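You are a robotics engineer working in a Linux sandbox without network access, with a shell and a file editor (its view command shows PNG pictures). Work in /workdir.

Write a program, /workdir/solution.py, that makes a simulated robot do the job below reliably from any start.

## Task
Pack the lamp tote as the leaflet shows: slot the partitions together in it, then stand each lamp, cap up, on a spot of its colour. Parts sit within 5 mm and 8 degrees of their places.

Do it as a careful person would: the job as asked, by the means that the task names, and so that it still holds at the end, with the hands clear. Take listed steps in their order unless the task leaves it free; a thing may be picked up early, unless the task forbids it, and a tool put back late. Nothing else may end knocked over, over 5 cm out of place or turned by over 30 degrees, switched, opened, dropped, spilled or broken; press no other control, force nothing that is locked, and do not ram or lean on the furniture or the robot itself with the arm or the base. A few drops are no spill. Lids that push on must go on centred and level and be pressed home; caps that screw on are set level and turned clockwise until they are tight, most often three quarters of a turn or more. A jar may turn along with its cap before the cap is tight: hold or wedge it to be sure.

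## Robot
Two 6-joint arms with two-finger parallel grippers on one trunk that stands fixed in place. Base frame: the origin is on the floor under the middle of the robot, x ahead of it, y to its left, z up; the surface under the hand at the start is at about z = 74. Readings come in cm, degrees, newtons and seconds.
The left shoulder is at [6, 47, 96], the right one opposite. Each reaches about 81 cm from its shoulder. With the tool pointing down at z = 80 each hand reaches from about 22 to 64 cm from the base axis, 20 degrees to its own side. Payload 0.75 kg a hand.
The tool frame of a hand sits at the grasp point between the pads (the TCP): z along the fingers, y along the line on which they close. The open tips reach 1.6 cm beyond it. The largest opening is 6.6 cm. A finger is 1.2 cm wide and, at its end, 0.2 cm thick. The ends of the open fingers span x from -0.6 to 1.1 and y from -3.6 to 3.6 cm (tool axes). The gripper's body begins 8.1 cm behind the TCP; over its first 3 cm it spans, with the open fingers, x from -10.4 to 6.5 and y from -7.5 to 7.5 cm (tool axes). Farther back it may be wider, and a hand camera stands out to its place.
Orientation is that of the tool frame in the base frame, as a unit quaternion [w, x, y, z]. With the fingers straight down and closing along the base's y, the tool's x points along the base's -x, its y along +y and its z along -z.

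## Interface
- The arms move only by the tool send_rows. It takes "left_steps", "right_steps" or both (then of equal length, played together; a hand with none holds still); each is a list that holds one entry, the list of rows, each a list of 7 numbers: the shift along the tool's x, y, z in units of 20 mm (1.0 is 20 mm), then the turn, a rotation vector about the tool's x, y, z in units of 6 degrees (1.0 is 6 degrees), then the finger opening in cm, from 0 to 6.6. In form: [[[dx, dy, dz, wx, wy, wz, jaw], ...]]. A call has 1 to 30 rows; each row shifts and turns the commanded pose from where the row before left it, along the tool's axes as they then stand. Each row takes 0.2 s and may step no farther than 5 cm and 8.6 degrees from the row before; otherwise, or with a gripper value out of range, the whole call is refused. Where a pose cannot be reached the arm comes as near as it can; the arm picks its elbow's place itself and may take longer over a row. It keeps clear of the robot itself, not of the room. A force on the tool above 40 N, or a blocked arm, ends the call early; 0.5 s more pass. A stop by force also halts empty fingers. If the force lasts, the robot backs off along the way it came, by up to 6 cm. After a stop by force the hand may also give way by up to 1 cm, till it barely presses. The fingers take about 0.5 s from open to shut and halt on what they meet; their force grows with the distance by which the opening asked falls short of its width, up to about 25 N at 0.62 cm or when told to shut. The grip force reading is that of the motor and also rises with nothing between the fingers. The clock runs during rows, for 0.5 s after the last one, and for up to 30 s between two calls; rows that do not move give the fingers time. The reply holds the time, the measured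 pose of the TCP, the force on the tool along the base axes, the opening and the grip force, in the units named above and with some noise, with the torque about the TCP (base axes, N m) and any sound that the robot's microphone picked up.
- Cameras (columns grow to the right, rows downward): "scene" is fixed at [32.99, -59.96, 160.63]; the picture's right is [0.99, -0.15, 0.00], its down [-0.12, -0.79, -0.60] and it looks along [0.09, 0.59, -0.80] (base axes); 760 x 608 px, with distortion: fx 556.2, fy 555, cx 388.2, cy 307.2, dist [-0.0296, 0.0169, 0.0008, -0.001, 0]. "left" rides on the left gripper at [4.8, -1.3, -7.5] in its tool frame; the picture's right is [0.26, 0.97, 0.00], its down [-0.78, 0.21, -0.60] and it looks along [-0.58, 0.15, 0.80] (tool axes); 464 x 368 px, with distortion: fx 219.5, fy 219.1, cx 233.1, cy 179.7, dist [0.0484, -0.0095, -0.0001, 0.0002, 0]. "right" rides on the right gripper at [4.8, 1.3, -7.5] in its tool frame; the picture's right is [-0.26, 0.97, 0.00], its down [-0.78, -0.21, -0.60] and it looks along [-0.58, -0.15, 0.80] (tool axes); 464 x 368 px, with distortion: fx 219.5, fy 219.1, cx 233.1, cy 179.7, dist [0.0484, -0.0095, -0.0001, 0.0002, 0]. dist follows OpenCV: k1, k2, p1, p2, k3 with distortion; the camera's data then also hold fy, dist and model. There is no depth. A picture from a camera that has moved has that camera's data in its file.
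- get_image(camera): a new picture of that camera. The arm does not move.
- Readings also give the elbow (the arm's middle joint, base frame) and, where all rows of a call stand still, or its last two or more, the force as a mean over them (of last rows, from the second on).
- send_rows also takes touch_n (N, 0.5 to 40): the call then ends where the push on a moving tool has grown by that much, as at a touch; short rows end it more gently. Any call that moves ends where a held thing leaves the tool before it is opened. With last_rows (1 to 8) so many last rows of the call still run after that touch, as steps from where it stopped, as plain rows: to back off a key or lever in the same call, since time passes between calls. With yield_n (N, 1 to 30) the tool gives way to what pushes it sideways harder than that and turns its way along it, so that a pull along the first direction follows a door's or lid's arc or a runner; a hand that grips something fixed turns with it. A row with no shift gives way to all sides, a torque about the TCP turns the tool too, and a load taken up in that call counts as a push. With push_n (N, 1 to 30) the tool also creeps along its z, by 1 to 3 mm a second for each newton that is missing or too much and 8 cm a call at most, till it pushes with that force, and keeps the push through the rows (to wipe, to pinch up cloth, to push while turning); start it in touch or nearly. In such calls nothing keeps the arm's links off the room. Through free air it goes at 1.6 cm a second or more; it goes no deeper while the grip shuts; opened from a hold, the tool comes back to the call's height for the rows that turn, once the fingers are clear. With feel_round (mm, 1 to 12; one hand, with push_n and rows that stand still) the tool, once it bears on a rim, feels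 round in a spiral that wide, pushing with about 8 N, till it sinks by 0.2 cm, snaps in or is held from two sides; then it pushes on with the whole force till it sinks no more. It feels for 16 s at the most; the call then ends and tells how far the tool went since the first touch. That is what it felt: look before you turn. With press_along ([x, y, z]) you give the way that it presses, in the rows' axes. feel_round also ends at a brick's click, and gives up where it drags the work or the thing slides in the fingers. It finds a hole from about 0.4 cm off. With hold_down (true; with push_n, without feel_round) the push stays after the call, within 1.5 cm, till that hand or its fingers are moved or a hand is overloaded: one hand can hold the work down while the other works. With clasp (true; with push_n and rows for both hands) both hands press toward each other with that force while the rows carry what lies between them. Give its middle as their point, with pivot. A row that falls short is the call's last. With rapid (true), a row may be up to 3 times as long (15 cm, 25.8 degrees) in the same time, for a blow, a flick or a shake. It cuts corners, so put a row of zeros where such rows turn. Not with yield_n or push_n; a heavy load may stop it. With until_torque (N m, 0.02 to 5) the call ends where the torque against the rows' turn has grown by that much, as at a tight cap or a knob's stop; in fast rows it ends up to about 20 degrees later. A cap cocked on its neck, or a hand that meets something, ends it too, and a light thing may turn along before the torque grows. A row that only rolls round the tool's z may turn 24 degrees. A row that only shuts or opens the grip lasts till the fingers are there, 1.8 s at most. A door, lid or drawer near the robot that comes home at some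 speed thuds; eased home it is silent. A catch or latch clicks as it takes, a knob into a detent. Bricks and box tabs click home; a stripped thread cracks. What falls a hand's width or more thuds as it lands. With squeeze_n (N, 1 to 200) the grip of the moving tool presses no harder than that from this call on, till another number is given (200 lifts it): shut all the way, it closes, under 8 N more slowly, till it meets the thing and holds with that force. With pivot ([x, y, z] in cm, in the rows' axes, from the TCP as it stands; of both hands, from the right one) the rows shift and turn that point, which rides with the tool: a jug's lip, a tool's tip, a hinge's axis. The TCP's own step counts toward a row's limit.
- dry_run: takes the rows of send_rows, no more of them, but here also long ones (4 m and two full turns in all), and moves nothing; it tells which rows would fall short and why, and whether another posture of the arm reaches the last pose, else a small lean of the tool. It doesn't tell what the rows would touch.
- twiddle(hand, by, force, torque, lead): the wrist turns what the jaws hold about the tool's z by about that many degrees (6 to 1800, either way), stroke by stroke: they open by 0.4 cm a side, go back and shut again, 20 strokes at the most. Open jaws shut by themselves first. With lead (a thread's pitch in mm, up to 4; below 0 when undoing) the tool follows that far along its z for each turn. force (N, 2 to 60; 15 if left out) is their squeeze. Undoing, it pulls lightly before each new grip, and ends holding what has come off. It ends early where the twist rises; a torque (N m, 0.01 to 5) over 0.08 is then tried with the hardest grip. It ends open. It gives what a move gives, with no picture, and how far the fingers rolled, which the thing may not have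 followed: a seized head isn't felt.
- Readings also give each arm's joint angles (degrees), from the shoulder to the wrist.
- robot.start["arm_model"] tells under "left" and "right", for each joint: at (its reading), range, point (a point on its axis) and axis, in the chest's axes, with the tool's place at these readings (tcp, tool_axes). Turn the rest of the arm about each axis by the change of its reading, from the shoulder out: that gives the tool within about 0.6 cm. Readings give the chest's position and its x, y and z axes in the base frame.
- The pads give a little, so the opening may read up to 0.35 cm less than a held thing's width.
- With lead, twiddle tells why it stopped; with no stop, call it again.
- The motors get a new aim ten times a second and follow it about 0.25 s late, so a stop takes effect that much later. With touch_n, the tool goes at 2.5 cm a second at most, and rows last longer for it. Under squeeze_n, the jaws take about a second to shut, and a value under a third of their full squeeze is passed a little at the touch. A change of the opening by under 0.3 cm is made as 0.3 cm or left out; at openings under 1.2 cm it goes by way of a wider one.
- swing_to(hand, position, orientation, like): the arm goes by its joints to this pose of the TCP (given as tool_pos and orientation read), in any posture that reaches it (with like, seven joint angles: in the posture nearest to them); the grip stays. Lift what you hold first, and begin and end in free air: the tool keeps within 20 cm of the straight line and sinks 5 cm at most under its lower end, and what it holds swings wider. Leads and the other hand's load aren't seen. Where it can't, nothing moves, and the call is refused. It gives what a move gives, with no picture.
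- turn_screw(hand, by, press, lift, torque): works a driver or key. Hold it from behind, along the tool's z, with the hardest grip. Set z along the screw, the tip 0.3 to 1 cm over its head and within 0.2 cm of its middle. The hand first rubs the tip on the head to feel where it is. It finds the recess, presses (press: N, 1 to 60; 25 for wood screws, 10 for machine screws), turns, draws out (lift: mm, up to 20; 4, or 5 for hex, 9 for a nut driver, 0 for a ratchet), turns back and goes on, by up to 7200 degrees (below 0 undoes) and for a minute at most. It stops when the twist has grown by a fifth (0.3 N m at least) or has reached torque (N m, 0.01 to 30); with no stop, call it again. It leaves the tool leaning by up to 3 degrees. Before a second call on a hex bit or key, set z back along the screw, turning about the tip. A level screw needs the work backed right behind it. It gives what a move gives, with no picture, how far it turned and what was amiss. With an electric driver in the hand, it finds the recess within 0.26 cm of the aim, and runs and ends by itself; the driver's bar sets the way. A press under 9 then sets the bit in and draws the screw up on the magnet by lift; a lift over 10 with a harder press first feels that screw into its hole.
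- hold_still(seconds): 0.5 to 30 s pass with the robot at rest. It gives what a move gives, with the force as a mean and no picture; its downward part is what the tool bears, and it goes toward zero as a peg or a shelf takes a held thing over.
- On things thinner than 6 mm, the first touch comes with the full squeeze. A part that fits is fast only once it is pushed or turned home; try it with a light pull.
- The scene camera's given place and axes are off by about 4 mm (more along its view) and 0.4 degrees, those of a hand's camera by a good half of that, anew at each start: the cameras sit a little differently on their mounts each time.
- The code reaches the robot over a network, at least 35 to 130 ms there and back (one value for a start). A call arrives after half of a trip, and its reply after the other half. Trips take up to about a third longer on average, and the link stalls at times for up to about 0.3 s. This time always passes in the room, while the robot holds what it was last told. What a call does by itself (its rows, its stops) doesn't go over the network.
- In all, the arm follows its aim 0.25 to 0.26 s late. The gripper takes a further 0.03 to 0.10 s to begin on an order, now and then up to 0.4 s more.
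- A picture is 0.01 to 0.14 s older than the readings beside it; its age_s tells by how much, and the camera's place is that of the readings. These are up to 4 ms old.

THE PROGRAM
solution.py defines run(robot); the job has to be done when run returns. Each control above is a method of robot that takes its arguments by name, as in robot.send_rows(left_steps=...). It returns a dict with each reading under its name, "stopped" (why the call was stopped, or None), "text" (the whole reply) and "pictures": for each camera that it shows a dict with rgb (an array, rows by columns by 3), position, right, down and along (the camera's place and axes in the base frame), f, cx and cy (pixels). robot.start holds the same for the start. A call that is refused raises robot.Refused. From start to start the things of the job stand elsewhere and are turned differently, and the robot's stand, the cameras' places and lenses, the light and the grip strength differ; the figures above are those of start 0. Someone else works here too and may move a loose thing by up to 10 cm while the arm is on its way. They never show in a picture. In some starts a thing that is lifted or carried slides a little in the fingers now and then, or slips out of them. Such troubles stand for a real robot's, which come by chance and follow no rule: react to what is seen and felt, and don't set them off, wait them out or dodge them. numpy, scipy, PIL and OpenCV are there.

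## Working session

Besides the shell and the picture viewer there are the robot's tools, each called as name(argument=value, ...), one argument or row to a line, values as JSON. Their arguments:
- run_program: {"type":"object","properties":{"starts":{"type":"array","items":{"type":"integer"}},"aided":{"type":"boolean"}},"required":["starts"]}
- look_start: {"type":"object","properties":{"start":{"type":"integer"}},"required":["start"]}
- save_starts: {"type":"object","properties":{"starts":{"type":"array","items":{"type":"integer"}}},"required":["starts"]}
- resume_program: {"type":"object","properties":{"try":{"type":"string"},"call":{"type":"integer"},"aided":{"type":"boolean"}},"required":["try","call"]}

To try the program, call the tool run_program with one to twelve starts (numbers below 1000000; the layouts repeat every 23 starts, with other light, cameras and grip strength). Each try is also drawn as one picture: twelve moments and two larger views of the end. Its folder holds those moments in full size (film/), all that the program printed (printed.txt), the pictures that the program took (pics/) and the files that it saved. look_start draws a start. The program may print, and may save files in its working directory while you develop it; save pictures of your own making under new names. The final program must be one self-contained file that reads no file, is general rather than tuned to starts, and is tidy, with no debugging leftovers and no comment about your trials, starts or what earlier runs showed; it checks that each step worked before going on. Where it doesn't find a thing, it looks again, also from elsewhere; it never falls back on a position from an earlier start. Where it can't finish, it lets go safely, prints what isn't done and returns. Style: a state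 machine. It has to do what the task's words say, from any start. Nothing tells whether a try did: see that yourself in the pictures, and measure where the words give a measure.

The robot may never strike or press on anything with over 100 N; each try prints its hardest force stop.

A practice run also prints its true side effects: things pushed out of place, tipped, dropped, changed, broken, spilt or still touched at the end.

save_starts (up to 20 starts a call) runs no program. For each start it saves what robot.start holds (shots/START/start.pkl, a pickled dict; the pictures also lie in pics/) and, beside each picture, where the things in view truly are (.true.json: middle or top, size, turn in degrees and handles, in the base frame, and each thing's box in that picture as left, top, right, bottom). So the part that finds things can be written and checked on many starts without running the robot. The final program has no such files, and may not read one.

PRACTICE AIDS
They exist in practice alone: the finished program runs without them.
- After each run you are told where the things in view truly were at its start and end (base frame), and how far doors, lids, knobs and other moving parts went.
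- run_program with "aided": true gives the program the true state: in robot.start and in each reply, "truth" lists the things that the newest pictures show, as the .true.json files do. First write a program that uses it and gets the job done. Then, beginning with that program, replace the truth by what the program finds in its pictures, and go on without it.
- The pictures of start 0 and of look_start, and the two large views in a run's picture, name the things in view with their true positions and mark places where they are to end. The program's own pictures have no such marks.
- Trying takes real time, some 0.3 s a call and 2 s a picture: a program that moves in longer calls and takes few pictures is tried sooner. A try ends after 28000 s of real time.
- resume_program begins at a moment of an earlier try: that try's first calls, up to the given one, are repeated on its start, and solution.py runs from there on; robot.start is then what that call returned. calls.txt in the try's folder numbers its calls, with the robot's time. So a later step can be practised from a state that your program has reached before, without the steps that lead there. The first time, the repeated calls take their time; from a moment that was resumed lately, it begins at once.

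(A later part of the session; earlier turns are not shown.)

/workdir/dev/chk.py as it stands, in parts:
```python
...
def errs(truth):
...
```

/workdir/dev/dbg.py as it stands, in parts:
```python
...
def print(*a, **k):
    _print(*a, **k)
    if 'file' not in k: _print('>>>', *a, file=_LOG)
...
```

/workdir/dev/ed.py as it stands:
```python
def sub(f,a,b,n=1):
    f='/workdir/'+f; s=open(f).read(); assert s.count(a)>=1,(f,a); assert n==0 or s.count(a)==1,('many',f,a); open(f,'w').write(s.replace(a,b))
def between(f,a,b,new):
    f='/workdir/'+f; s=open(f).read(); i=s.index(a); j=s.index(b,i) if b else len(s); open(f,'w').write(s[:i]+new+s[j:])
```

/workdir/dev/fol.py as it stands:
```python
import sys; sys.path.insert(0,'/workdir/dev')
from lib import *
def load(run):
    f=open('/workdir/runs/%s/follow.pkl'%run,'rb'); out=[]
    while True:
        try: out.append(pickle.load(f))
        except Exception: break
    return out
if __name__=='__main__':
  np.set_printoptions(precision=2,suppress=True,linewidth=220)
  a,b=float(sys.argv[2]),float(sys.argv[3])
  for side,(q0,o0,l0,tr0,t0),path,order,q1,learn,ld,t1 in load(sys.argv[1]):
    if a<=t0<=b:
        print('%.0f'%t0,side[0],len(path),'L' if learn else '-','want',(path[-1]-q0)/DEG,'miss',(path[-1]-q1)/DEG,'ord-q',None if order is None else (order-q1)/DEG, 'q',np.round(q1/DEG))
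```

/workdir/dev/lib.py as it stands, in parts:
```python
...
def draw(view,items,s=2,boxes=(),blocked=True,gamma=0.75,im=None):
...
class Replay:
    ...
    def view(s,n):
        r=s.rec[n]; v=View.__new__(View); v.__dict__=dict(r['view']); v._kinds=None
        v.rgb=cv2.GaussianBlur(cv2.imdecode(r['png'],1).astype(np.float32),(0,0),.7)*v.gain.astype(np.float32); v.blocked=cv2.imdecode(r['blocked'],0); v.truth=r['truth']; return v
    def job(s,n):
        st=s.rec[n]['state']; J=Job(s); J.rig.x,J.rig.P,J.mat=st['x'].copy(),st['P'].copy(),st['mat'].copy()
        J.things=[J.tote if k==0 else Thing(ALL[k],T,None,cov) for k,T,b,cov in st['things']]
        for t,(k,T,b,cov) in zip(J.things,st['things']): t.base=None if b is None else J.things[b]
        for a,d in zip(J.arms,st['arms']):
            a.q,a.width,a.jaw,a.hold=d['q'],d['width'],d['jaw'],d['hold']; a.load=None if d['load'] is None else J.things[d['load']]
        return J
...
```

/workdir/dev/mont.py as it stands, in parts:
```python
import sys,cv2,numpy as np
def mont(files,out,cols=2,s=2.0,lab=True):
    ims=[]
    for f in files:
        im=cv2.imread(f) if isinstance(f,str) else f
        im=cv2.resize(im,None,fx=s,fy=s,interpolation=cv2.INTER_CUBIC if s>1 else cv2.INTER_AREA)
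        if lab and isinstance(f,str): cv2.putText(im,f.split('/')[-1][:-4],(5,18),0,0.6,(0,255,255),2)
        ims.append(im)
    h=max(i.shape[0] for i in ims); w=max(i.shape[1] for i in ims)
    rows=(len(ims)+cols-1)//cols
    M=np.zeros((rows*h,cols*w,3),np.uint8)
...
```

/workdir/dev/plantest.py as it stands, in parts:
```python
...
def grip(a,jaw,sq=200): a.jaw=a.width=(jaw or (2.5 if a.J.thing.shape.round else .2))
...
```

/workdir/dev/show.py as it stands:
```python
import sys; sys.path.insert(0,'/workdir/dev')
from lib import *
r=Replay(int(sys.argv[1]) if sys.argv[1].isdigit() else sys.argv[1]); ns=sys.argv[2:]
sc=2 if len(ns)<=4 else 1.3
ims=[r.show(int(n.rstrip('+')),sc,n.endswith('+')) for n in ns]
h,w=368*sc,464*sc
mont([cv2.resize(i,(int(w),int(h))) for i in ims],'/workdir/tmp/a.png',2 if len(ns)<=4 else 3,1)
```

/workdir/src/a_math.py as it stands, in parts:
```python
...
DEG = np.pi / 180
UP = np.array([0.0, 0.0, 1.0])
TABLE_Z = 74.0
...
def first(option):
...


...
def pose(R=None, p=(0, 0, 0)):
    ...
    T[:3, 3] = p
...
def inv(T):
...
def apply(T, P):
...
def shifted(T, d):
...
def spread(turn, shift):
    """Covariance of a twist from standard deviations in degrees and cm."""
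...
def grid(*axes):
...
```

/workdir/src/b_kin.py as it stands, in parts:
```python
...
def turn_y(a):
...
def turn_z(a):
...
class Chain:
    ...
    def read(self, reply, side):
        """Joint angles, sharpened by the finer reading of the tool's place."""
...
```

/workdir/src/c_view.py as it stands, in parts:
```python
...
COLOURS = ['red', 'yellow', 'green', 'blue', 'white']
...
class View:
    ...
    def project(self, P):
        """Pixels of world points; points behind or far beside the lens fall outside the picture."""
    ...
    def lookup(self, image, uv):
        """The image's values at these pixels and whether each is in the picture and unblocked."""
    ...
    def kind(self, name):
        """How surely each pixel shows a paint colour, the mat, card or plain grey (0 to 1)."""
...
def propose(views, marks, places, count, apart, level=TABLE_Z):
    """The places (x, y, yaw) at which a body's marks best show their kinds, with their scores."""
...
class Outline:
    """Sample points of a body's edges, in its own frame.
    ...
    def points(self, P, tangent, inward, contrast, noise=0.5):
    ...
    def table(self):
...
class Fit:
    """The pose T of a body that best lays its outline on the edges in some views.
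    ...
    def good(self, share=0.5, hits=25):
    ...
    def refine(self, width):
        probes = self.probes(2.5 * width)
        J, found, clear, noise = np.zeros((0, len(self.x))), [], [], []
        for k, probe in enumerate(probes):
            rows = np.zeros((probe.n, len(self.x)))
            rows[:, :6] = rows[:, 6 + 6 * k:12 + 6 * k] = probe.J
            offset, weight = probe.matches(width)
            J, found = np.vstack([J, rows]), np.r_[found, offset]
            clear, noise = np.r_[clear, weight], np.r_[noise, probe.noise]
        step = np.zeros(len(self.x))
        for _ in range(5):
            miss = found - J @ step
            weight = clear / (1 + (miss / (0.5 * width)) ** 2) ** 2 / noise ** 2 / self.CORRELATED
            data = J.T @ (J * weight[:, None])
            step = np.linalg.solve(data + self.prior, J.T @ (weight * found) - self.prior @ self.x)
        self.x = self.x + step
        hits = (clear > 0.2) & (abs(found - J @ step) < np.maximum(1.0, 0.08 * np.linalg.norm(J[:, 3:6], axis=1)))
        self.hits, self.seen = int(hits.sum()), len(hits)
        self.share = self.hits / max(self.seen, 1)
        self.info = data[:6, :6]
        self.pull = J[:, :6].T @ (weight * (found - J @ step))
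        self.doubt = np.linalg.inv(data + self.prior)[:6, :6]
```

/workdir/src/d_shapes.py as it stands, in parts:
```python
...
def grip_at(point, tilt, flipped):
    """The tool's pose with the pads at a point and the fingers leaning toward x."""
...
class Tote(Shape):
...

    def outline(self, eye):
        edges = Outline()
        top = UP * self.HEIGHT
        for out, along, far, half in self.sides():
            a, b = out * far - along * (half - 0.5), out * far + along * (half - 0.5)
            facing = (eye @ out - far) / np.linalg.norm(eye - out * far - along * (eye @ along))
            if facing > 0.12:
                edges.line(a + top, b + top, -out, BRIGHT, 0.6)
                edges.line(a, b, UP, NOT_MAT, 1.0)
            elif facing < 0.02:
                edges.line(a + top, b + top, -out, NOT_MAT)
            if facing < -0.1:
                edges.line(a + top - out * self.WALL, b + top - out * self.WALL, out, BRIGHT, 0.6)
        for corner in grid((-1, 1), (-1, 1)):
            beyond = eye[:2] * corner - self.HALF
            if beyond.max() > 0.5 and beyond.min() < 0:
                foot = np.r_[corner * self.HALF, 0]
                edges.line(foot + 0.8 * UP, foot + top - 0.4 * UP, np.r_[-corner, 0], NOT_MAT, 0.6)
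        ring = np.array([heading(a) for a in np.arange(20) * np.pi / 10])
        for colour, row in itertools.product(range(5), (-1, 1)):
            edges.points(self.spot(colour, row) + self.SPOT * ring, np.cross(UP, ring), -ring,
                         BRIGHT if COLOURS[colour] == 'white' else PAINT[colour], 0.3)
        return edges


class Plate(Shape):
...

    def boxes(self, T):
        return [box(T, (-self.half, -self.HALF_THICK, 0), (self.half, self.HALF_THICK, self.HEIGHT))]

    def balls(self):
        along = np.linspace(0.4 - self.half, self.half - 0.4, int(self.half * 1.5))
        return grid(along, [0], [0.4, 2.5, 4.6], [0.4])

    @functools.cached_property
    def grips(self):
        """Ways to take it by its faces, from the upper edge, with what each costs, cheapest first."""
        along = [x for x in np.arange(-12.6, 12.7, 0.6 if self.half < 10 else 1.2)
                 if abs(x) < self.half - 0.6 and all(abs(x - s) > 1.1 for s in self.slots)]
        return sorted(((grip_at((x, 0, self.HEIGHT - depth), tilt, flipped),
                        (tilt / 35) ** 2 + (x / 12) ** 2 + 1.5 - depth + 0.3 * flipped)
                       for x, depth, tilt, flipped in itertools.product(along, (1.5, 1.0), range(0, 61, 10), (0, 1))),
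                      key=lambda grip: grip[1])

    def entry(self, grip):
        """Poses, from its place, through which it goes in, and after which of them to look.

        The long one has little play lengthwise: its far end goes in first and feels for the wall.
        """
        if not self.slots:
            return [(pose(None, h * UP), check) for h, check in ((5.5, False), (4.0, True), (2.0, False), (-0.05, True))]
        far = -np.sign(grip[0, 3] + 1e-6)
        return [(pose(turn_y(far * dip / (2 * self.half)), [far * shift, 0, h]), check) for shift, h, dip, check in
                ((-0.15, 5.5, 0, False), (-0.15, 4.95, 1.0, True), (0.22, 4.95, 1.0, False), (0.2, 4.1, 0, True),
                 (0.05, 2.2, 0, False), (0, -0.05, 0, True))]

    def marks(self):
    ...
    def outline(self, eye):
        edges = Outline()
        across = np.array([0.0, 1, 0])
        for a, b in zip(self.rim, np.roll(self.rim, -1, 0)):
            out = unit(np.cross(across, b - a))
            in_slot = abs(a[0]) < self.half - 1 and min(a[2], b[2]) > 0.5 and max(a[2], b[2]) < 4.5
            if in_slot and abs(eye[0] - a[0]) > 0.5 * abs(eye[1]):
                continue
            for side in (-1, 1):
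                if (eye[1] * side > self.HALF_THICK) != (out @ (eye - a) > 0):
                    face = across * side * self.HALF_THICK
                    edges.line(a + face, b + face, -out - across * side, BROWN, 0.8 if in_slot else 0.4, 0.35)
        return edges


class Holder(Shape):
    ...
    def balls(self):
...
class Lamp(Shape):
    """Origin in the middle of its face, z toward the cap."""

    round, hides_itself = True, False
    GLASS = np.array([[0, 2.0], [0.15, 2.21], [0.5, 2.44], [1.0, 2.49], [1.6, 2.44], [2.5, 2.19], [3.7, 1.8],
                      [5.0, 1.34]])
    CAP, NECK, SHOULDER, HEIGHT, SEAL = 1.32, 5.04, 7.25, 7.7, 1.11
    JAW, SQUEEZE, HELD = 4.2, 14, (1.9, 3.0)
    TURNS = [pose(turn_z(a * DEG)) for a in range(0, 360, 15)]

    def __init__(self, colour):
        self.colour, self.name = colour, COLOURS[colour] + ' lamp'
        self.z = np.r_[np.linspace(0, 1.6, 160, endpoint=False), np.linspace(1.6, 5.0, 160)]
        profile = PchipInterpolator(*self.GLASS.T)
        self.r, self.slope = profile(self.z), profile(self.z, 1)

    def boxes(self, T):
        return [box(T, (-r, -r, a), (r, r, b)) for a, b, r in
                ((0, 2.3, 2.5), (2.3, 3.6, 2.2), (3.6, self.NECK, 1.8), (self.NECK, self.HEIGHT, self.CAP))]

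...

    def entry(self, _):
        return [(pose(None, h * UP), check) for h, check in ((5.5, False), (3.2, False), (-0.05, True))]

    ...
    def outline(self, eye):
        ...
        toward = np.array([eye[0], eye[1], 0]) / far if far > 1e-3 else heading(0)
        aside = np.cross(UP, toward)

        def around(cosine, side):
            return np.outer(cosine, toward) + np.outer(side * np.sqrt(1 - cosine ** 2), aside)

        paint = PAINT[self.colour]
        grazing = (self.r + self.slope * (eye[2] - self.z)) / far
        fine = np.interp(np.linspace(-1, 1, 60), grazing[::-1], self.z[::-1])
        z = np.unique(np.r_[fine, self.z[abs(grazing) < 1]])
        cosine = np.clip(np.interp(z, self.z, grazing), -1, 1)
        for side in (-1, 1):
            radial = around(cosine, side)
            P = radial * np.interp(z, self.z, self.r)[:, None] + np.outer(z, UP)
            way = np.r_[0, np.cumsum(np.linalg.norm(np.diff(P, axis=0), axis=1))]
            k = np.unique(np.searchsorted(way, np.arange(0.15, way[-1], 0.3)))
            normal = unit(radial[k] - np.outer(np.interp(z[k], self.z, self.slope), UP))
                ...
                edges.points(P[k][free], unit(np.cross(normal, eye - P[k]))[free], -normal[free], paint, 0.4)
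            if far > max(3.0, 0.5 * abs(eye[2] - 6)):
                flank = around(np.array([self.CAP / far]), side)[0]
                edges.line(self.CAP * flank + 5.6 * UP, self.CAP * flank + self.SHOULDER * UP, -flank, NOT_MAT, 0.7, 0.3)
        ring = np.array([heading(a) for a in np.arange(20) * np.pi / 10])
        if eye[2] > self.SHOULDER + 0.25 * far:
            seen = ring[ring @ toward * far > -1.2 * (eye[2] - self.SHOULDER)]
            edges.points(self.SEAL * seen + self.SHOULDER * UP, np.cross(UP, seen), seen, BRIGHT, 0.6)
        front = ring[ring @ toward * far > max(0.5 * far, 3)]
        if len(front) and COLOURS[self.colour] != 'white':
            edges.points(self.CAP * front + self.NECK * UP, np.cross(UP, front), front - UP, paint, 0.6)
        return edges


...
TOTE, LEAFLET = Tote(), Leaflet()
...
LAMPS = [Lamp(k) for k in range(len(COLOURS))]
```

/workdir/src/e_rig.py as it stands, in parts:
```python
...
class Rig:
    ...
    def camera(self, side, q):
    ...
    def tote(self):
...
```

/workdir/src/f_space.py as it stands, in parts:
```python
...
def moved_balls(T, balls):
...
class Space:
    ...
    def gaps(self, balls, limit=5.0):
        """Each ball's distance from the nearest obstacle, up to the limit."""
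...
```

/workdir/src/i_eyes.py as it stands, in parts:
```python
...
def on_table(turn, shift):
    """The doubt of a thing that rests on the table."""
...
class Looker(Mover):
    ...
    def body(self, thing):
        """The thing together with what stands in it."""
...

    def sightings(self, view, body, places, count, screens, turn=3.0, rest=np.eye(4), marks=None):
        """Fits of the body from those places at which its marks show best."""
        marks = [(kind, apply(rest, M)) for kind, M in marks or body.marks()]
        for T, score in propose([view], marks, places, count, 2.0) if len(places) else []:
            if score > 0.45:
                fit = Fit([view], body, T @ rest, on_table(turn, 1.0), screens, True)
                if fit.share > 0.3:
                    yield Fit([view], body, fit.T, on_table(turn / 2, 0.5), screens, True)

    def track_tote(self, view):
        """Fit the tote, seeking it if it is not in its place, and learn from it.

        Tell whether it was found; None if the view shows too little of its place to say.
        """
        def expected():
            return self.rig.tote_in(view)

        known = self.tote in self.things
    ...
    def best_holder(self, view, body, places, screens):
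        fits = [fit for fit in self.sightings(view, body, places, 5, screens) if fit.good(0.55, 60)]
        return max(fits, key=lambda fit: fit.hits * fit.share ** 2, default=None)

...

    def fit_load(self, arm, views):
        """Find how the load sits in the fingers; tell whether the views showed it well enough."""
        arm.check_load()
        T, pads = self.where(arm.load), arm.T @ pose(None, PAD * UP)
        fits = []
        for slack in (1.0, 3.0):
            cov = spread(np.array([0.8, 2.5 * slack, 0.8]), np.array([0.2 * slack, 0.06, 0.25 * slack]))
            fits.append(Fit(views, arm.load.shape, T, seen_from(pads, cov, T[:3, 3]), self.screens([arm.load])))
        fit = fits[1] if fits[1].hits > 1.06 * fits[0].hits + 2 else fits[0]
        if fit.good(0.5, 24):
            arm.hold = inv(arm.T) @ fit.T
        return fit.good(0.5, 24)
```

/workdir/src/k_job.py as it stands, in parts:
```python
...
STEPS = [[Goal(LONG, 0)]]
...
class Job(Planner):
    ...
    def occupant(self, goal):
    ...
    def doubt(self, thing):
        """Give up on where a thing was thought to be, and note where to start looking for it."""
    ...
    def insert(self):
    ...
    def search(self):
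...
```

View /workdir/tmp/a.png

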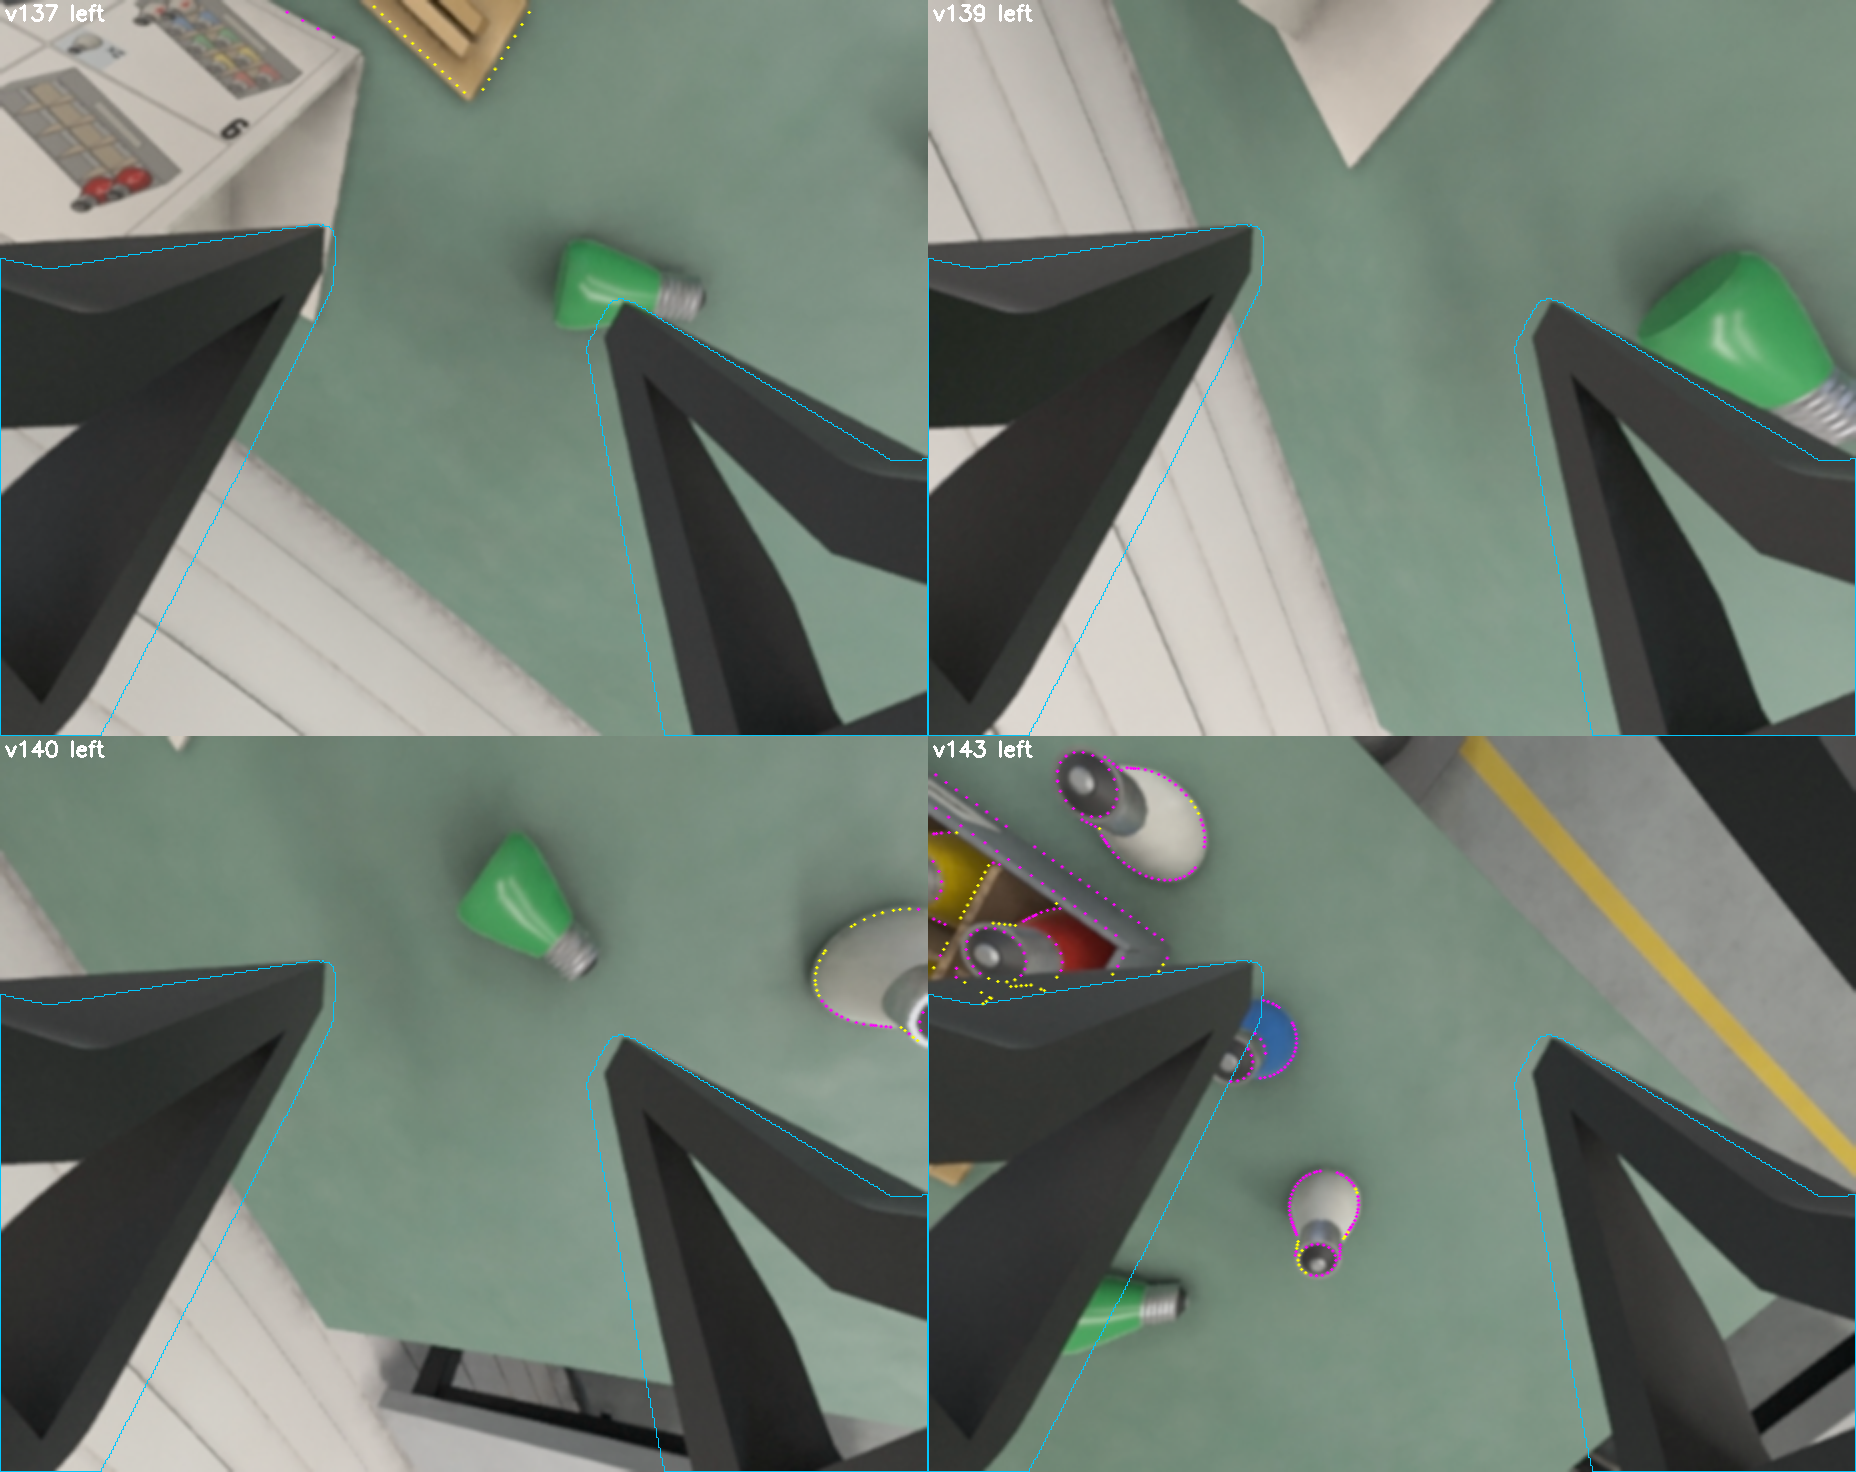

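```bash
cd /workdir; sed -i 's/sc=2 if len(ns)<=4 else 1.3/sc=1.4 if len(ns)<=4 else 1.0/' dev/show.py; python - <<'E'
import sys; sys.path.insert(0,'dev')
from lib import *
for run,w,a in (('017_start6','green',134),('013_start1',None,0)):
    r=Replay(run); last=None
    for n,x in enumerate(r.rec):
        for t in x['truth'] or []:
            if 'lamp' in t['name'] and 'tote' not in t['name'] and t['tilt']>10 and t['centre'][2]<79:
                s=(t['name'][:5],t['centre'],t['tilt'],t['yaw'])
                if s!=last: print(run,n,x['view']['side'],s, {k:v for k,v in t.items() if k not in('name','centre','tilt','yaw')} if last is None else '')
                last=s
E
```

```text
017_start6 137 left ('green', [65.4, 33.2, 76.0], 101, 38.0) {'size': [5.0, 5.0, 7.7], 'foot_top_z': [71.9, 80.1]}
013_start1 26 left ('white', [48.9, 14.6, 2.0], 101, -90.0) {'size': [5.0, 5.0, 7.7], 'foot_top_z': [-1.5, 5.4]}
013_start1 102 right ('red r', [30.4, -0.4, 78.3], 45, -8.0) 
013_start1 102 right ('white', [48.9, 14.6, 2.0], 101, -90.0) 
013_start1 103 scene ('red r', [30.4, -0.4, 78.3], 45, -8.0) 
013_start1 103 scene ('white', [48.9, 14.6, 2.0], 101, -90.0) 
013_start1 104 right ('red r', [30.4, -0.4, 78.3], 45, -8.0) 
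013_start1 104 right ('white', [48.9, 14.6, 2.0], 101, -90.0) 
013_start1 105 left ('red r', [30.4, -0.4, 78.3], 45, -8.0) 
013_start1 105 left ('white', [48.9, 14.6, 2.0], 101, -90.0) 
013_start1 106 right ('red r', [30.4, -0.4, 78.3], 45, -8.0) 
013_start1 106 right ('white', [48.9, 14.6, 2.0], 101, -90.0) 
013_start1 107 right ('red r', [30.4, -0.4, 78.3], 45, -8.0) 
013_start1 107 right ('white', [48.9, 14.6, 2.0], 101, -90.0) 
013_start1 108 left ('red r', [30.4, -0.4, 78.3], 45, -8.0) 
013_start1 108 left ('white', [48.9, 14.6, 2.0], 101, -90.0) 
013_start1 109 right ('red r', [30.4, -0.4, 78.3], 45, -8.0) 
013_start1 109 right ('white', [48.9, 14.6, 2.0], 101, -90.0) 
013_start1 110 right ('red r', [30.4, -0.4, 78.3], 45, -8.0) 
013_start1 110 right ('white', [48.9, 14.6, 2.0], 101, -90.0) 
013_start1 111 left ('red r', [30.4, -0.4, 78.3], 45, -8.0) 
013_start1 111 left ('white', [48.9, 14.6, 2.0], 101, -90.0) 
013_start1 112 left ('red r', [30.4, -0.4, 78.3], 45, -8.0) 
013_start1 112 left ('white', [48.9, 14.6, 2.0], 101, -90.0) 
013_start1 113 right ('red r', [30.4, -0.4, 78.3], 45, -8.0) 
013_start1 113 right ('white', [48.9, 14.6, 2.0], 101, -90.0) 
013_start1 114 left ('red r', [30.4, -0.4, 78.3], 45, -8.0) 
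013_start1 114 left ('white', [48.9, 14.6, 2.0], 101, -90.0) 
013_start1 115 left ('red r', [30.4, -0.4, 78.3], 45, -8.0) 
013_start1 115 left ('white', [48.9, 14.6, 2.0], 101, -90.0) 
013_start1 116 right ('red r', [30.4, -0.4, 78.3], 45, -8.0) 
013_start1 116 right ('white', [48.9, 14.6, 2.0], 101, -90.0) 
013_start1 117 left ('red r', [30.4, -0.4, 78.3], 45, -8.0) 
013_start1 117 left ('white', [48.9, 14.6, 2.0], 101, -90.0) 
013_start1 118 right ('red r', [30.4, -0.4, 78.3], 45, -8.0) 
013_start1 118 right ('white', [48.9, 14.6, 2.0], 101, -90.0) 
013_start1 119 right ('red r', [30.4, -0.4, 78.3], 45, -8.0) 
013_start1 119 right ('white', [48.9, 14.6, 2.0], 101, -90.0) 
013_start1 120 left ('red r', [30.4, -0.4, 78.3], 45, -8.0) 
013_start1 120 left ('white', [48.9, 14.6, 2.0], 101, -90.0) 
```

```bash
cd /workdir; python - <<'E'
import sys; sys.path.insert(0,'dev')
from ed import *
f='src/d_shapes.py'
between(f,'''    @functools.cached_property
    def grips(self):
        """Ways to take it by the cap''','''    def entry(self, _):''','''    @functools.cached_property
    def grips(self):
        """Ways to take it by the cap, with what each costs, cheapest first; the steep ones suit a fallen lamp."""
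        ways = [(tilt, 0) for tilt in range(0, 61, 10)] + [(tilt, 0.3) for tilt in range(60, 136, 15)]
        return sorted(((grip_at((0, 0, 6.25), tilt, flipped) @ pose(None, -back * UP),
                        (min(tilt, 60) / 35) ** 2 + (tilt > 40) + max(tilt - 60, 0) / 15 + back + 0.5 * flipped)
                       for (tilt, back), flipped in itertools.product(ways, (0, 1))), key=lambda grip: grip[1])

    def fallen(self, tilt):
        """Its pose when it leans toward x by so many degrees, with the glass on the ground at the origin."""
        R = turn_y(tilt * DEG)
        lowest = (self.z * R[2, 2] - self.r * R[0, 2]).min()
        return pose(R, [-1.6 * R[0, 2], 0, -lowest])

''')
sub(f,'''    def outline(self, eye):
        edges = Outline()
        far = max(''','''    def side_marks(self):
        return [(COLOURS[self.colour], np.array([[0, 1.6, 1], [0, -1.6, 1], [0, 0, 0.7], [0, 0, 2.4], [0, 0, 3.8]])),
                ('plain', np.array([[0, 0, 5.8], [0, 0, 6.4], [0, 0, 7.0]])), ('mat', grid([0], (-2.6, 2.6), [6.2]))]

    def outline(self, eye):
        edges = Outline()
        far = max(''')
between(f,"        fine = np.interp(np.linspace(-1, 1, 60)","        for side in (-1, 1):\n            radial","""        rising = 1 if eye[2] < 0 else -1
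        fine = np.interp(np.linspace(-1, 1, 60), grazing[::rising], self.z[::rising])
        z = np.unique(np.r_[fine, self.z[abs(grazing) < 1]])
        cosine = np.clip(np.interp(z, self.z, grazing), -1, 1)
""")
sub(f,"""        front = ring[ring @ toward""","""        rim = ring[(ring @ toward * far > grazing[0] * far) == (eye[2] > 0)]
        if len(rim):
            edges.points(self.r[0] * rim, np.cross(UP, rim), UP - 0.5 * rim, paint, 0.6)
        front = ring[ring @ toward""")
sub(f,"    TURNS = [pose(turn_z(a * DEG)) for a in range(0, 360, 15)]\n","    TURNS = [pose(turn_z(a * DEG)) for a in range(0, 360, 15)]\n    # On its side it rests on the glass and on the cap, with its axis this many degrees from upright.\n    LYING = 101\n")
f='src/i_eyes.py'
between(f,"    def sightings(self","    def track_tote",'''    def sightings(self, view, body, places, count, screens, cov=on_table(3, 1), rest=np.eye(4), marks=None):
        """Fits of the body, posed by rest, from those places at which its marks show best."""
        marks = [(kind, apply(rest, M)) for kind, M in marks or body.marks()]
        for T, score in propose([view], marks, places, count, 2.0) if len(places) else []:
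            if score > 0.45:
                fit = Fit([view], body, T @ rest, cov, screens, True)
                if fit.share > 0.3:
                    yield Fit([view], body, fit.T, cov / 4, screens, True)

''')
sub(f,'''    def fit_load(self''','''    def tumbled(self, view, lamp):
        """Fits of a lamp that is not yet known, in any posture, on the table or on the tote; the best first."""
        fits, screens, space = [], self.screens(), self.space(0)
        everywhere = self.places(view, yaws=np.arange(0, 360, 20) * DEG)
        over_tote = (abs(apply(inv(self.rig.tote), everywhere * [1, 1, 0])[:, :2]) < TOTE.HALF).all(1)
        for places, height in ((everywhere, 0), (everywhere[over_tote], 4.3)):
            glass = np.c_[places[:, :2], np.tile([TABLE_Z + height + 2.3, 1.0], (len(places), 1))]
            paint, _ = view.lookup(view.kind(COLOURS[lamp.colour]), view.project(glass[:, :3]))
            places = places[paint > 0.4][space.gaps(glass[paint > 0.4]) > 0]
            for tilt in (20, 45, 70, lamp.LYING):
                fits += self.sightings(view, lamp, places, 3, screens, spread(9, 0.6),
                                       shifted(lamp.fallen(tilt), height * UP), lamp.side_marks())
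        fits = [fit for fit in fits if fit.good(0.55, 30) and self.has_room(lamp, fit.T)]
        return sorted(fits, key=lambda fit: -fit.merit)

    def has_room(self, lamp, T):
        """Whether a lamp in this pose would be clear of the known things and of the table."""
        return self.space().gaps(moved_balls(T, lamp.balls())).min() > -0.7

    def fit_load(self''')
sub(f,"key=lambda fit: fit.hits * fit.share ** 2","key=lambda fit: fit.merit")
sub('src/c_view.py',"        self.share = self.hits / max(self.seen, 1)\n","        self.share = self.hits / max(self.seen, 1)\n        self.merit = self.hits * self.share ** 2\n")
E
cat > tmp/f1.py <<'E'
import sys; sys.path.insert(0,'/workdir/dev')
from lib import *
def desc(T):
    c=apply(T,[0,0,3.85]); return '%s tilt %.0f az %.0f'%(np.round(c,1),np.degrees(np.arccos(T[2,2])),np.degrees(np.arctan2(T[1,2],T[0,2])))
for run,k,ns in (('017_start6',2,range(137,156)),('013_start1',0,range(102,121))):
    r=Replay(run)
    for n in ns:
        v=r.view(n); J=r.job(n+1 if n+1<len(r.rec) else n)
        if v.side=='scene': continue
        v.T=J.rig.camera(v.side,v.q)
        t=time.time(); fs=J.tumbled(v,LAMPS[k]); fw=J.tumbled(v,LAMPS[4])
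        print(run,n,v.side,'%.1fs'%(time.time()-t),[('%d/%d'%(f.hits,f.seen),desc(f.T)) for f in fs[:2]],'WHITE',[('%d/%d'%(f.hits,f.seen),desc(f.T)) for f in fw[:1]])
E
OMP_NUM_THREADS=1 python tmp/f1.py
```

```text
017_start6 137 left 0.7s [('44/52', '[65.6 33.8 75.5] tilt 103 az 123'), ('31/47', '[65.1 33.9 77.2] tilt 76 az 128')] WHITE []
017_start6 139 left 0.7s [('42/53', '[65.4 33.6 76.2] tilt 100 az 123')] WHITE []
017_start6 140 left 0.4s [('54/64', '[65.5 33.7 75.9] tilt 101 az 123')] WHITE []
017_start6 141 left 0.7s [('40/63', '[65.7 33.8 75.8] tilt 102 az 117')] WHITE []
017_start6 142 left 0.5s [] WHITE []
017_start6 143 left 0.7s [] WHITE []
017_start6 144 right 0.4s [] WHITE []
017_start6 145 right 0.4s [] WHITE []
017_start6 146 left 0.6s [('42/62', '[65.6 33.7 75.9] tilt 103 az 119')] WHITE []
017_start6 147 left 0.6s [] WHITE []
017_start6 148 right 0.6s [] WHITE []
017_start6 149 left 0.8s [] WHITE []
017_start6 150 left 0.3s [] WHITE []
017_start6 151 right 0.3s [] WHITE []
017_start6 152 left 0.7s [('33/45', '[64.8 33.9 76.4] tilt 97 az 123')] WHITE []
017_start6 153 right 0.3s [] WHITE []
017_start6 154 right 0.3s [] WHITE []
017_start6 155 left 0.3s [] WHITE []
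013_start1 102 right 1.0s [] WHITE []
013_start1 104 right 1.2s [] WHITE []
013_start1 105 left 0.8s [] WHITE []
013_start1 106 right 0.8s [] WHITE []
013_start1 107 right 0.8s [] WHITE []
013_start1 108 left 0.6s [] WHITE []
013_start1 109 right 0.4s [] WHITE []
013_start1 110 right 0.4s [] WHITE []
013_start1 111 left 0.3s [] WHITE []
013_start1 112 left 0.9s [] WHITE []
013_start1 113 right 1.0s [('40/61', '[30.1 -0.  78.2] tilt 39 az 88'), ('47/83', '[30.1 -0.1 78.2] tilt 25 az 80')] WHITE []
013_start1 114 left 0.4s [] WHITE []
013_start1 115 left 0.2s [] WHITE []
013_start1 116 right 0.3s [] WHITE []
013_start1 117 left 0.3s [] WHITE []
013_start1 118 right 0.3s [] WHITE []
013_start1 119 right 0.3s [] WHITE []
013_start1 120 left 0.3s [] WHITE []
```

```bash
cd /workdir; cat > tmp/f2.py <<'E'
import sys; sys.path.insert(0,'/workdir/dev')
from lib import *
ims=[]
def crop(v,J,T,shape,sc=4,w=45):
    im=draw(v,[(shape,T)],sc,J.screens()); c=np.rint(v.project(apply(T,[0,0,3.8]))*sc).astype(int)
    im=cv2.copyMakeBorder(im,400,400,400,400,0); c=np.clip(c,-200,2000)+400
    return im[c[1]-w*sc:c[1]+w*sc,c[0]-w*sc:c[0]+w*sc].copy()
r=Replay('017_start6')
for n in (137,140,146):
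    v=r.view(n); J=r.job(n+1); f=J.tumbled(v,LAMPS[2])[0]; ims.append(crop(v,J,f.T,LAMPS[2]))
r=Replay('013_start1'); v=r.view(113); J=r.job(114); v.T=J.rig.camera(v.side,v.q); T=J.tumbled(v,LAMPS[0])[0].T
for n in (102,104,105,106,113):
    v=r.view(n); J=r.job(n+1); v.T=J.rig.camera(v.side,v.q); ims.append(crop(v,J,T,LAMPS[0]))
mont([cv2.resize(i,(360,360)) for i in ims],'/workdir/tmp/a.png',4,1)
E
OMP_NUM_THREADS=1 python tmp/f2.py
```

```text
(no output)
```

View /workdir/tmp/a.png

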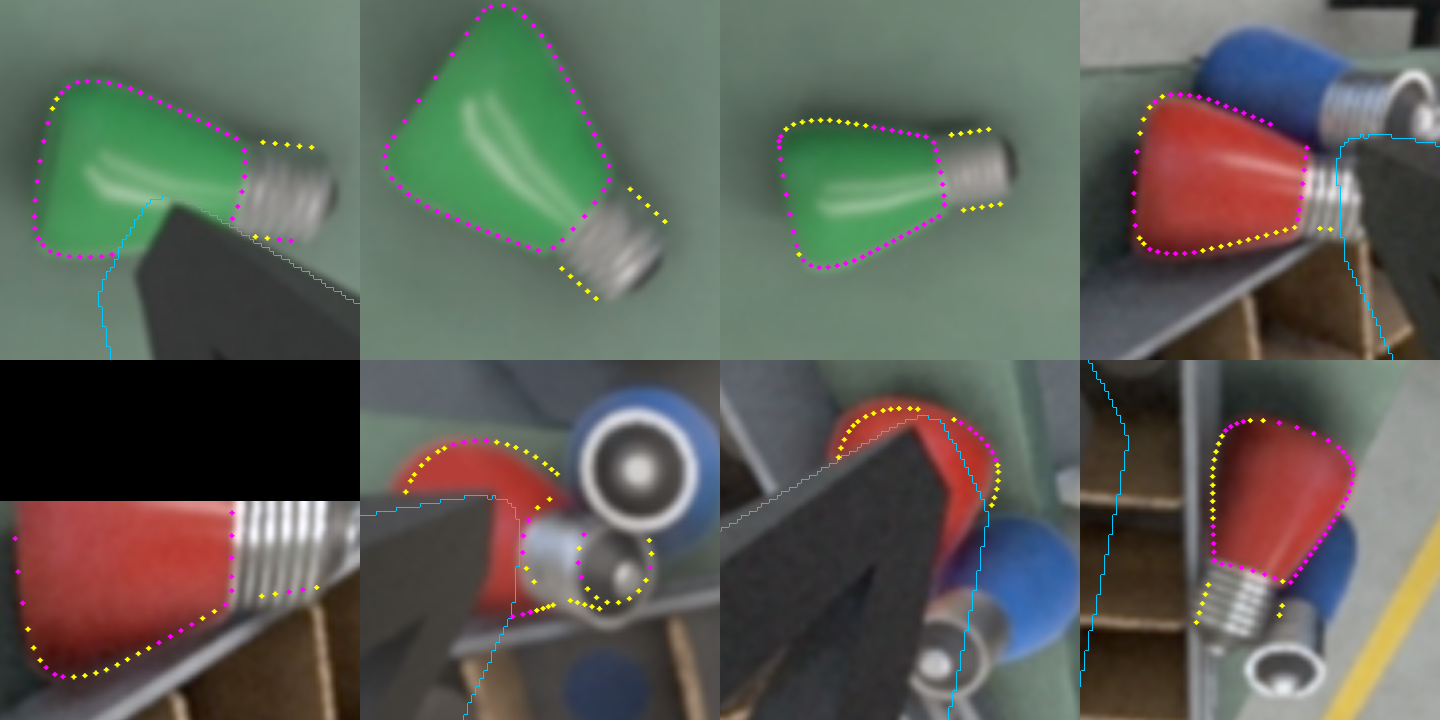

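```bash
cd /workdir; cat > tmp/r1.py <<'E'
import sys,re; sys.path.insert(0,'/workdir/dev')
from lib import *
from chk import errs
GO=[g for s in STEPS for g in s]
out=[]
for run in sys.argv[1:]:
    r=Replay(run); L=open(r.dir+'/log.txt').read().split('\n')
    ends=[int(re.findall(r'v(\d+)',L[i-1])[0]) for i,l in enumerate(L) if l.startswith('   packed')]
    for n in ends[5::2]+ends[-1:]:
        J=r.job(n+1 if n+1<len(r.rec) else n); vs=[r.view(n-1),r.view(n)]
        for v in vs: v.T=J.rig.camera(v.side,v.q)
        e={}
        for v in vs: e.update(errs(v.truth or []))
        for k,g in enumerate(GO):
            t=J.occupant(g)
            if k in e and t is not None and g.shape.round:
                f=Fit(vs,t.shape,J.rig.tote@g.T,spread(.3,np.array([.2,.2,.03])),J.screens([t]))
                d=(inv(J.rig.tote)@f.T)[:2,3]-g.T[:2,3]; d0=apply(t.T,[0,0,3.85])[:2]-g.T[:2,3]
                out.append(np.r_[f.hits,f.seen,np.sqrt(np.linalg.eigvalsh(f.doubt[3:5,3:5])[1]),d-e[k][1][:2],d0-e[k][1][:2],e[k][1][:2],t.shape.colour])
o=np.array(out); np.save('/workdir/tmp/r1.npy',o)
sh=o[:,0]/np.maximum(o[:,1],1)
for a,b in ((0,10),(10,20),(20,30),(30,45),(45,200)):
  for s0,s1 in ((0,.5),(.5,.65),(.65,1.01)):
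    m=(o[:,0]>=a)&(o[:,0]<b)&(sh>=s0)&(sh<s1)
    if m.any(): print('hits',a,b,'share',s0,m.sum(),'sd %.2f'%o[m,2].mean(),'new rms',np.sqrt((o[m,3:5]**2).mean(0)),'max %.2f'%np.hypot(*o[m,3:5].T).max(),'old rms',np.sqrt((o[m,5:7]**2).mean(0)),'true rms',np.sqrt((o[m,7:9]**2).mean(0)))
E
OMP_NUM_THREADS=1 python tmp/r1.py 017_start{1,9,20,21,12,19,8}
```

```text
hits 0 10 share 0 51 sd 0.20 new rms [0.126 0.154] max 0.41 old rms [0.083 0.126] true rms [0.126 0.151]
hits 0 10 share 0.5 3 sd 0.18 new rms [0.122 0.128] max 0.24 old rms [0.091 0.088] true rms [0.132 0.097]
hits 0 10 share 0.65 11 sd 0.19 new rms [0.138 0.153] max 0.39 old rms [0.065 0.14 ] true rms [0.097 0.143]
hits 10 20 share 0 13 sd 0.13 new rms [0.117 0.17 ] max 0.40 old rms [0.079 0.109] true rms [0.166 0.203]
hits 10 20 share 0.5 19 sd 0.13 new rms [0.113 0.16 ] max 0.36 old rms [0.074 0.128] true rms [0.142 0.168]
hits 10 20 share 0.65 8 sd 0.15 new rms [0.144 0.168] max 0.38 old rms [0.056 0.125] true rms [0.186 0.156]
hits 20 30 share 0 7 sd 0.08 new rms [0.083 0.102] max 0.24 old rms [0.101 0.089] true rms [0.175 0.148]
hits 20 30 share 0.5 14 sd 0.09 new rms [0.067 0.135] max 0.24 old rms [0.084 0.114] true rms [0.104 0.151]
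hits 20 30 share 0.65 5 sd 0.07 new rms [0.062 0.139] max 0.24 old rms [0.078 0.119] true rms [0.148 0.145]
hits 30 45 share 0 9 sd 0.06 new rms [0.063 0.11 ] max 0.26 old rms [0.109 0.108] true rms [0.118 0.106]
hits 30 45 share 0.5 32 sd 0.06 new rms [0.079 0.085] max 0.20 old rms [0.077 0.098] true rms [0.135 0.138]
hits 30 45 share 0.65 9 sd 0.06 new rms [0.079 0.107] max 0.20 old rms [0.063 0.112] true rms [0.135 0.168]
hits 45 200 share 0 6 sd 0.05 new rms [0.052 0.094] max 0.20 old rms [0.103 0.105] true rms [0.077 0.166]
hits 45 200 share 0.5 44 sd 0.05 new rms [0.071 0.092] max 0.23 old rms [0.098 0.1  ] true rms [0.139 0.138]
hits 45 200 share 0.65 14 sd 0.04 new rms [0.069 0.074] max 0.15 old rms [0.067 0.075] true rms [0.147 0.142]
```

```bash
cd /workdir; python - <<'E'
import glob,re,numpy as np
for f in sorted(glob.glob('runs/01[237]_*/log.txt')):
    st=None; name=None; o=[]; first=False
    for l in open(f):
        w=l.split()
        if w and w[0].isupper() and w[0].isalpha() or w and w[0] in('HAND_OVER','SET_DOWN'):
            st=w[0]; first=True
            if st=='FETCH': name=w[4]
        m=re.search(r'load (\w+) (\S+) slid \[(.*?)\]',l)
        if m:
            x=np.array(m.group(3).split(),float)
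            if first and (abs(x[1])>(4 if st=='FETCH' else 2.5) or abs(x[3:]).max()>(.35 if st=='FETCH' else .25)): o.append('%s/%s[%.0fd %.2f %.2f]'%(name[:2],st[:2],x[1],x[3],x[5]))
            first=False
        if 'held thing left' in l and 'Trouble' in l: o.append('SLIP-'+name[:2])
    print(f.split('/')[1],' '.join(o))
E
sed -n '/INSERT/,/CHOOSE/p' runs/017_start19/log.txt | head -14 | cut -c1-150; grep -n "^FETCH t=149" -A7 runs/017_start8/log.txt | tail -2;  python dev/fol.py 017_start8 160 176 | cut -c1-200
```

```text
012_start1 
012_start2 lo/FE[-1d 0.74 1.15] lo/IN[5d -0.77 -1.11]
012_start3 re/IN[-2d -0.06 0.29] SLIP-bl
012_start4 
013_start1 SLIP-re
013_start10 
013_start20 
013_start5 
013_start6 
013_start7 
013_start8 sh/IN[-3d 0.04 -0.02]
013_start9 lo/HA[7d 0.61 -0.18] lo/IN[7d -0.46 -2.54]
017_start1 sh/IN[3d 0.01 0.04] gr/IN[0d 0.16 0.48]
017_start12 sh/IN[-2d -0.05 0.26] gr/FE[0d 0.51 1.39] wh/FE[-2d 0.25 -0.37]
017_start19 lo/IN[4d -0.04 -0.07] re/SE[3d -0.01 0.17]
017_start20 sh/FE[6d 0.22 0.07] sh/IN[-6d -0.19 -0.08]
017_start21 SLIP-re SLIP-bl
017_start6 sh/HA[-3d -0.18 0.19] sh/HA[-3d 0.02 0.10] sh/IN[0d 0.14 0.31] SLIP-gr
017_start8 
017_start9 
INSERT t=173 call=67 cpu=10 right x -6.6 z 3.3 tilt 20 flip 0 lean 0 cost 0.11
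   v25 left tote True 255/273 [-0.08  0.04  0.07  0.01 -0.05  0.01] jumps 0 est-true [0.14 0.29 0.  ] dyaw 0.3 tilt 0.0/0
   v26 right tote True 173/189 [-0.04 -0.08 -0.05 -0.01 -0.   -0.  ] jumps 0 est-true [0.13 0.29 0.  ] dyaw 0.3 tilt 0.0/0
   v[25, 26] load True 107/118 slid [ 0.08  0.01  0.57  0.09  0.08 -0.13] w 0.21 est-true [0.18 0.3  0.07] dyaw -0.3 tilt 0.2/0
   settle 0.16 -> 0.09 in 1
   lower True off [ 0.04  0.03  0.12 -0.04  0.03 -0.09] F [-13.4, -9.0, 0.4]
   v27 left tote True 174/182 [-0.04  0.01  0.05  0.02 -0.01  0.  ] jumps 0 est-true [0.15 0.28 0.  ] dyaw 0.3 tilt 0.0/0
   v28 right tote True 135/148 [-0.04 -0.07 -0.05 -0.01  0.02  0.  ] jumps 0 est-true [0.14 0.28 0.  ] dyaw 0.3 tilt 0.0/0
   v[27, 28] load True 135/145 slid [-0.04 -0.06 -0.45  0.07  0.01  0.04] w 0.21 est-true [0.16 0.24 0.  ] dyaw -0.2 tilt 1.9/2
   lower True off [-0.09 -0.01  0.05 -0.1  -0.16 -0.02] F [1.4, 0.1, 3.3]
   lower False off [-0.85 -0.62  0.07  0.11 -0.37  0.65] F [0.9, -0.1, 10.4]
>>> Trouble in insert: the long partition does not go in
RECOVER t=199 call=80 cpu=10
CARRY t=206 call=84 cpu=10
36-   settle 0.42 -> 0.71 in 4
37->>> Trouble in fetch: the fingers did not get round the long partition
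161 r 1 L want [-0.15  0.26 -1.07  0.    0.34  0.  ] miss [-0.11 -0.19  0.45  0.08 -0.44 -0.08] ord-q [-0.03 -0.81 -0.18  0.26 -0.5  -0.14] q [ 40.  57.  44.   5.  71. -52.]
164 r 4 L want [-0.12  2.07  1.86  0.25 -4.07 -0.39] miss [-0.09  0.36 -0.04 -0.15  0.04 -0.07] ord-q [-0.07 -0.36  0.04  0.08 -0.38 -0.18] q [ 40.  58.  46.   6.  67. -52.]
166 r 1 L want [0.   0.36 0.   0.   0.   0.  ] miss [ 0.02 -0.1  -0.58 -0.07  0.1   0.  ] ord-q [-0.01 -0.62 -0.52  0.08 -0.3  -0.14] q [ 40.  59.  47.   6.  67. -52.]
168 r 1 L want [ 0.    0.   -0.62  0.    0.    0.  ] miss [-0.01 -0.04 -0.55  0.02  0.38 -0.04] ord-q [-0.03 -0.62 -1.17  0.13  0.03 -0.18] q [ 40.  59.  47.   6.  66. -52.]
170 r 1 L want [ 0.   -0.14 -0.55  0.    0.52  0.  ] miss [-0.01  0.01  0.73  0.11 -0.51  0.  ] ord-q [-0.03 -2.95 -0.2   0.23 -0.61 -0.16] q [ 40.  59.  46.   6.  68. -52.]
172 r 1 L want [ 0.    0.    0.73  0.   -0.51  0.  ] miss [ 0.01  0.51  0.23 -0.01 -0.31  0.01] ord-q [-0.02 -2.45  0.04  0.17 -0.65 -0.16] q [ 40.  58.  46.   6.  67. -52.]
175 l 2 L want [ 0.   -0.07 -0.45 -0.02  0.52 -0.07] miss [-0.01  0.28 -0.16  0.05 -0.01  0.06] ord-q [ 0.01 -2.46 -0.7  -0.03  0.14 -0.09] q [ 63.  34.  61.  -5. 104. -23.]
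```

```bash
cd /workdir; grep -n "load" runs/017_start12/log.txt | grep -B1 -A3 "1.39" | cut -c1-170; grep -B9 "1.39\]" runs/017_start12/log.txt | cut -c1-150|grep -v confirms;  grep -n "load" runs/017_start1/log.txt | grep -B2 -A2 " 0.48\]" | cut -c1-170
```

```text
291:   v[118, 119] load True 37/44 slid [ 0.11 -1.51 -0.04  0.05  0.   -0.18] w 2.49 est-true [-0.33  0.48  0.11] dyaw 0.0 tilt 2.0/1
305:   v[124] load True 70/72 slid [ 0.2   0.2  -0.07  0.51 -0.    1.39] w 2.46 est-true [-0.35  0.45 -0.03] dyaw 0.0 tilt 0.6/0
310:   v[125, 126] load True 97/122 slid [ 0.13  0.45 -0.05  0.02  0.01 -0.05] w 2.46 est-true [-0.29  0.52  0.01] dyaw 0.0 tilt 0.2/0
316:   v[127, 128] load False 43/79 slid [ 0.  0.  0. -0. -0. -0.] w 2.46 est-true [-0.29  0.53  0.01] dyaw 0.0 tilt 0.3/1
330:   v[133] load True 60/62 slid [-0.3   0.2   0.05  0.01  0.04  0.1 ] w 2.52 est-true [-0.29  0.43 -0.09] dyaw 0.0 tilt 0.4/0
CHOOSE t=676 call=312 cpu=36
FETCH t=676 call=312 cpu=37 green lamp [50.86 36.42 74.  ] left x 0.0 z 6.2 tilt 20 flip 0 lean 0 cost 0.13 goal [ 0.   -2.85]
   v122 left tote None 0/0
   v123 left tote None 0/0
   settle 0.23 -> 0.07 in 1
   settle 0.09 -> 0.09 in 0
   grip left (0, 14) width 2.52 force 12.7
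   v[124] load True 70/72 slid [ 0.2   0.2  -0.07  0.51 -0.    1.39] w 2.46 est-true [-0.35  0.45 -0.03] dyaw 0.0 tilt 0.6/0
298:   v[122, 123] load True 36/61 slid [-0.01  0.27 -0.    0.04 -0.   -0.1 ] w 2.52 est-true [-0.01  0.38  0.06] dyaw 0.0 tilt 0.2/1
312:   v[128] load True 65/65 slid [ 0.17 -0.2  -0.1   0.01 -0.01 -0.08] w 2.48 est-true [0.02 0.2  0.04] dyaw 0.0 tilt 0.6/1
317:   v[129, 130] load True 92/107 slid [-0.54  0.39  0.31  0.16  0.02  0.48] w 2.45 est-true [-0.05  0.31 -0.04] dyaw 0.0 tilt 0.7/1
323:   v[131, 132] load True 45/58 slid [ 0.06 -5.02 -0.04  0.14 -0.01 -0.32] w 2.45 est-true [-0.01  0.28  0.12] dyaw 0.0 tilt 5.3/1
337:   v[137] load True 63/63 slid [ 0.23  0.06 -0.05 -0.02 -0.03  0.06] w 2.48 est-true [-0.14  0.38 -0.04] dyaw 0.0 tilt 0.2/0
```

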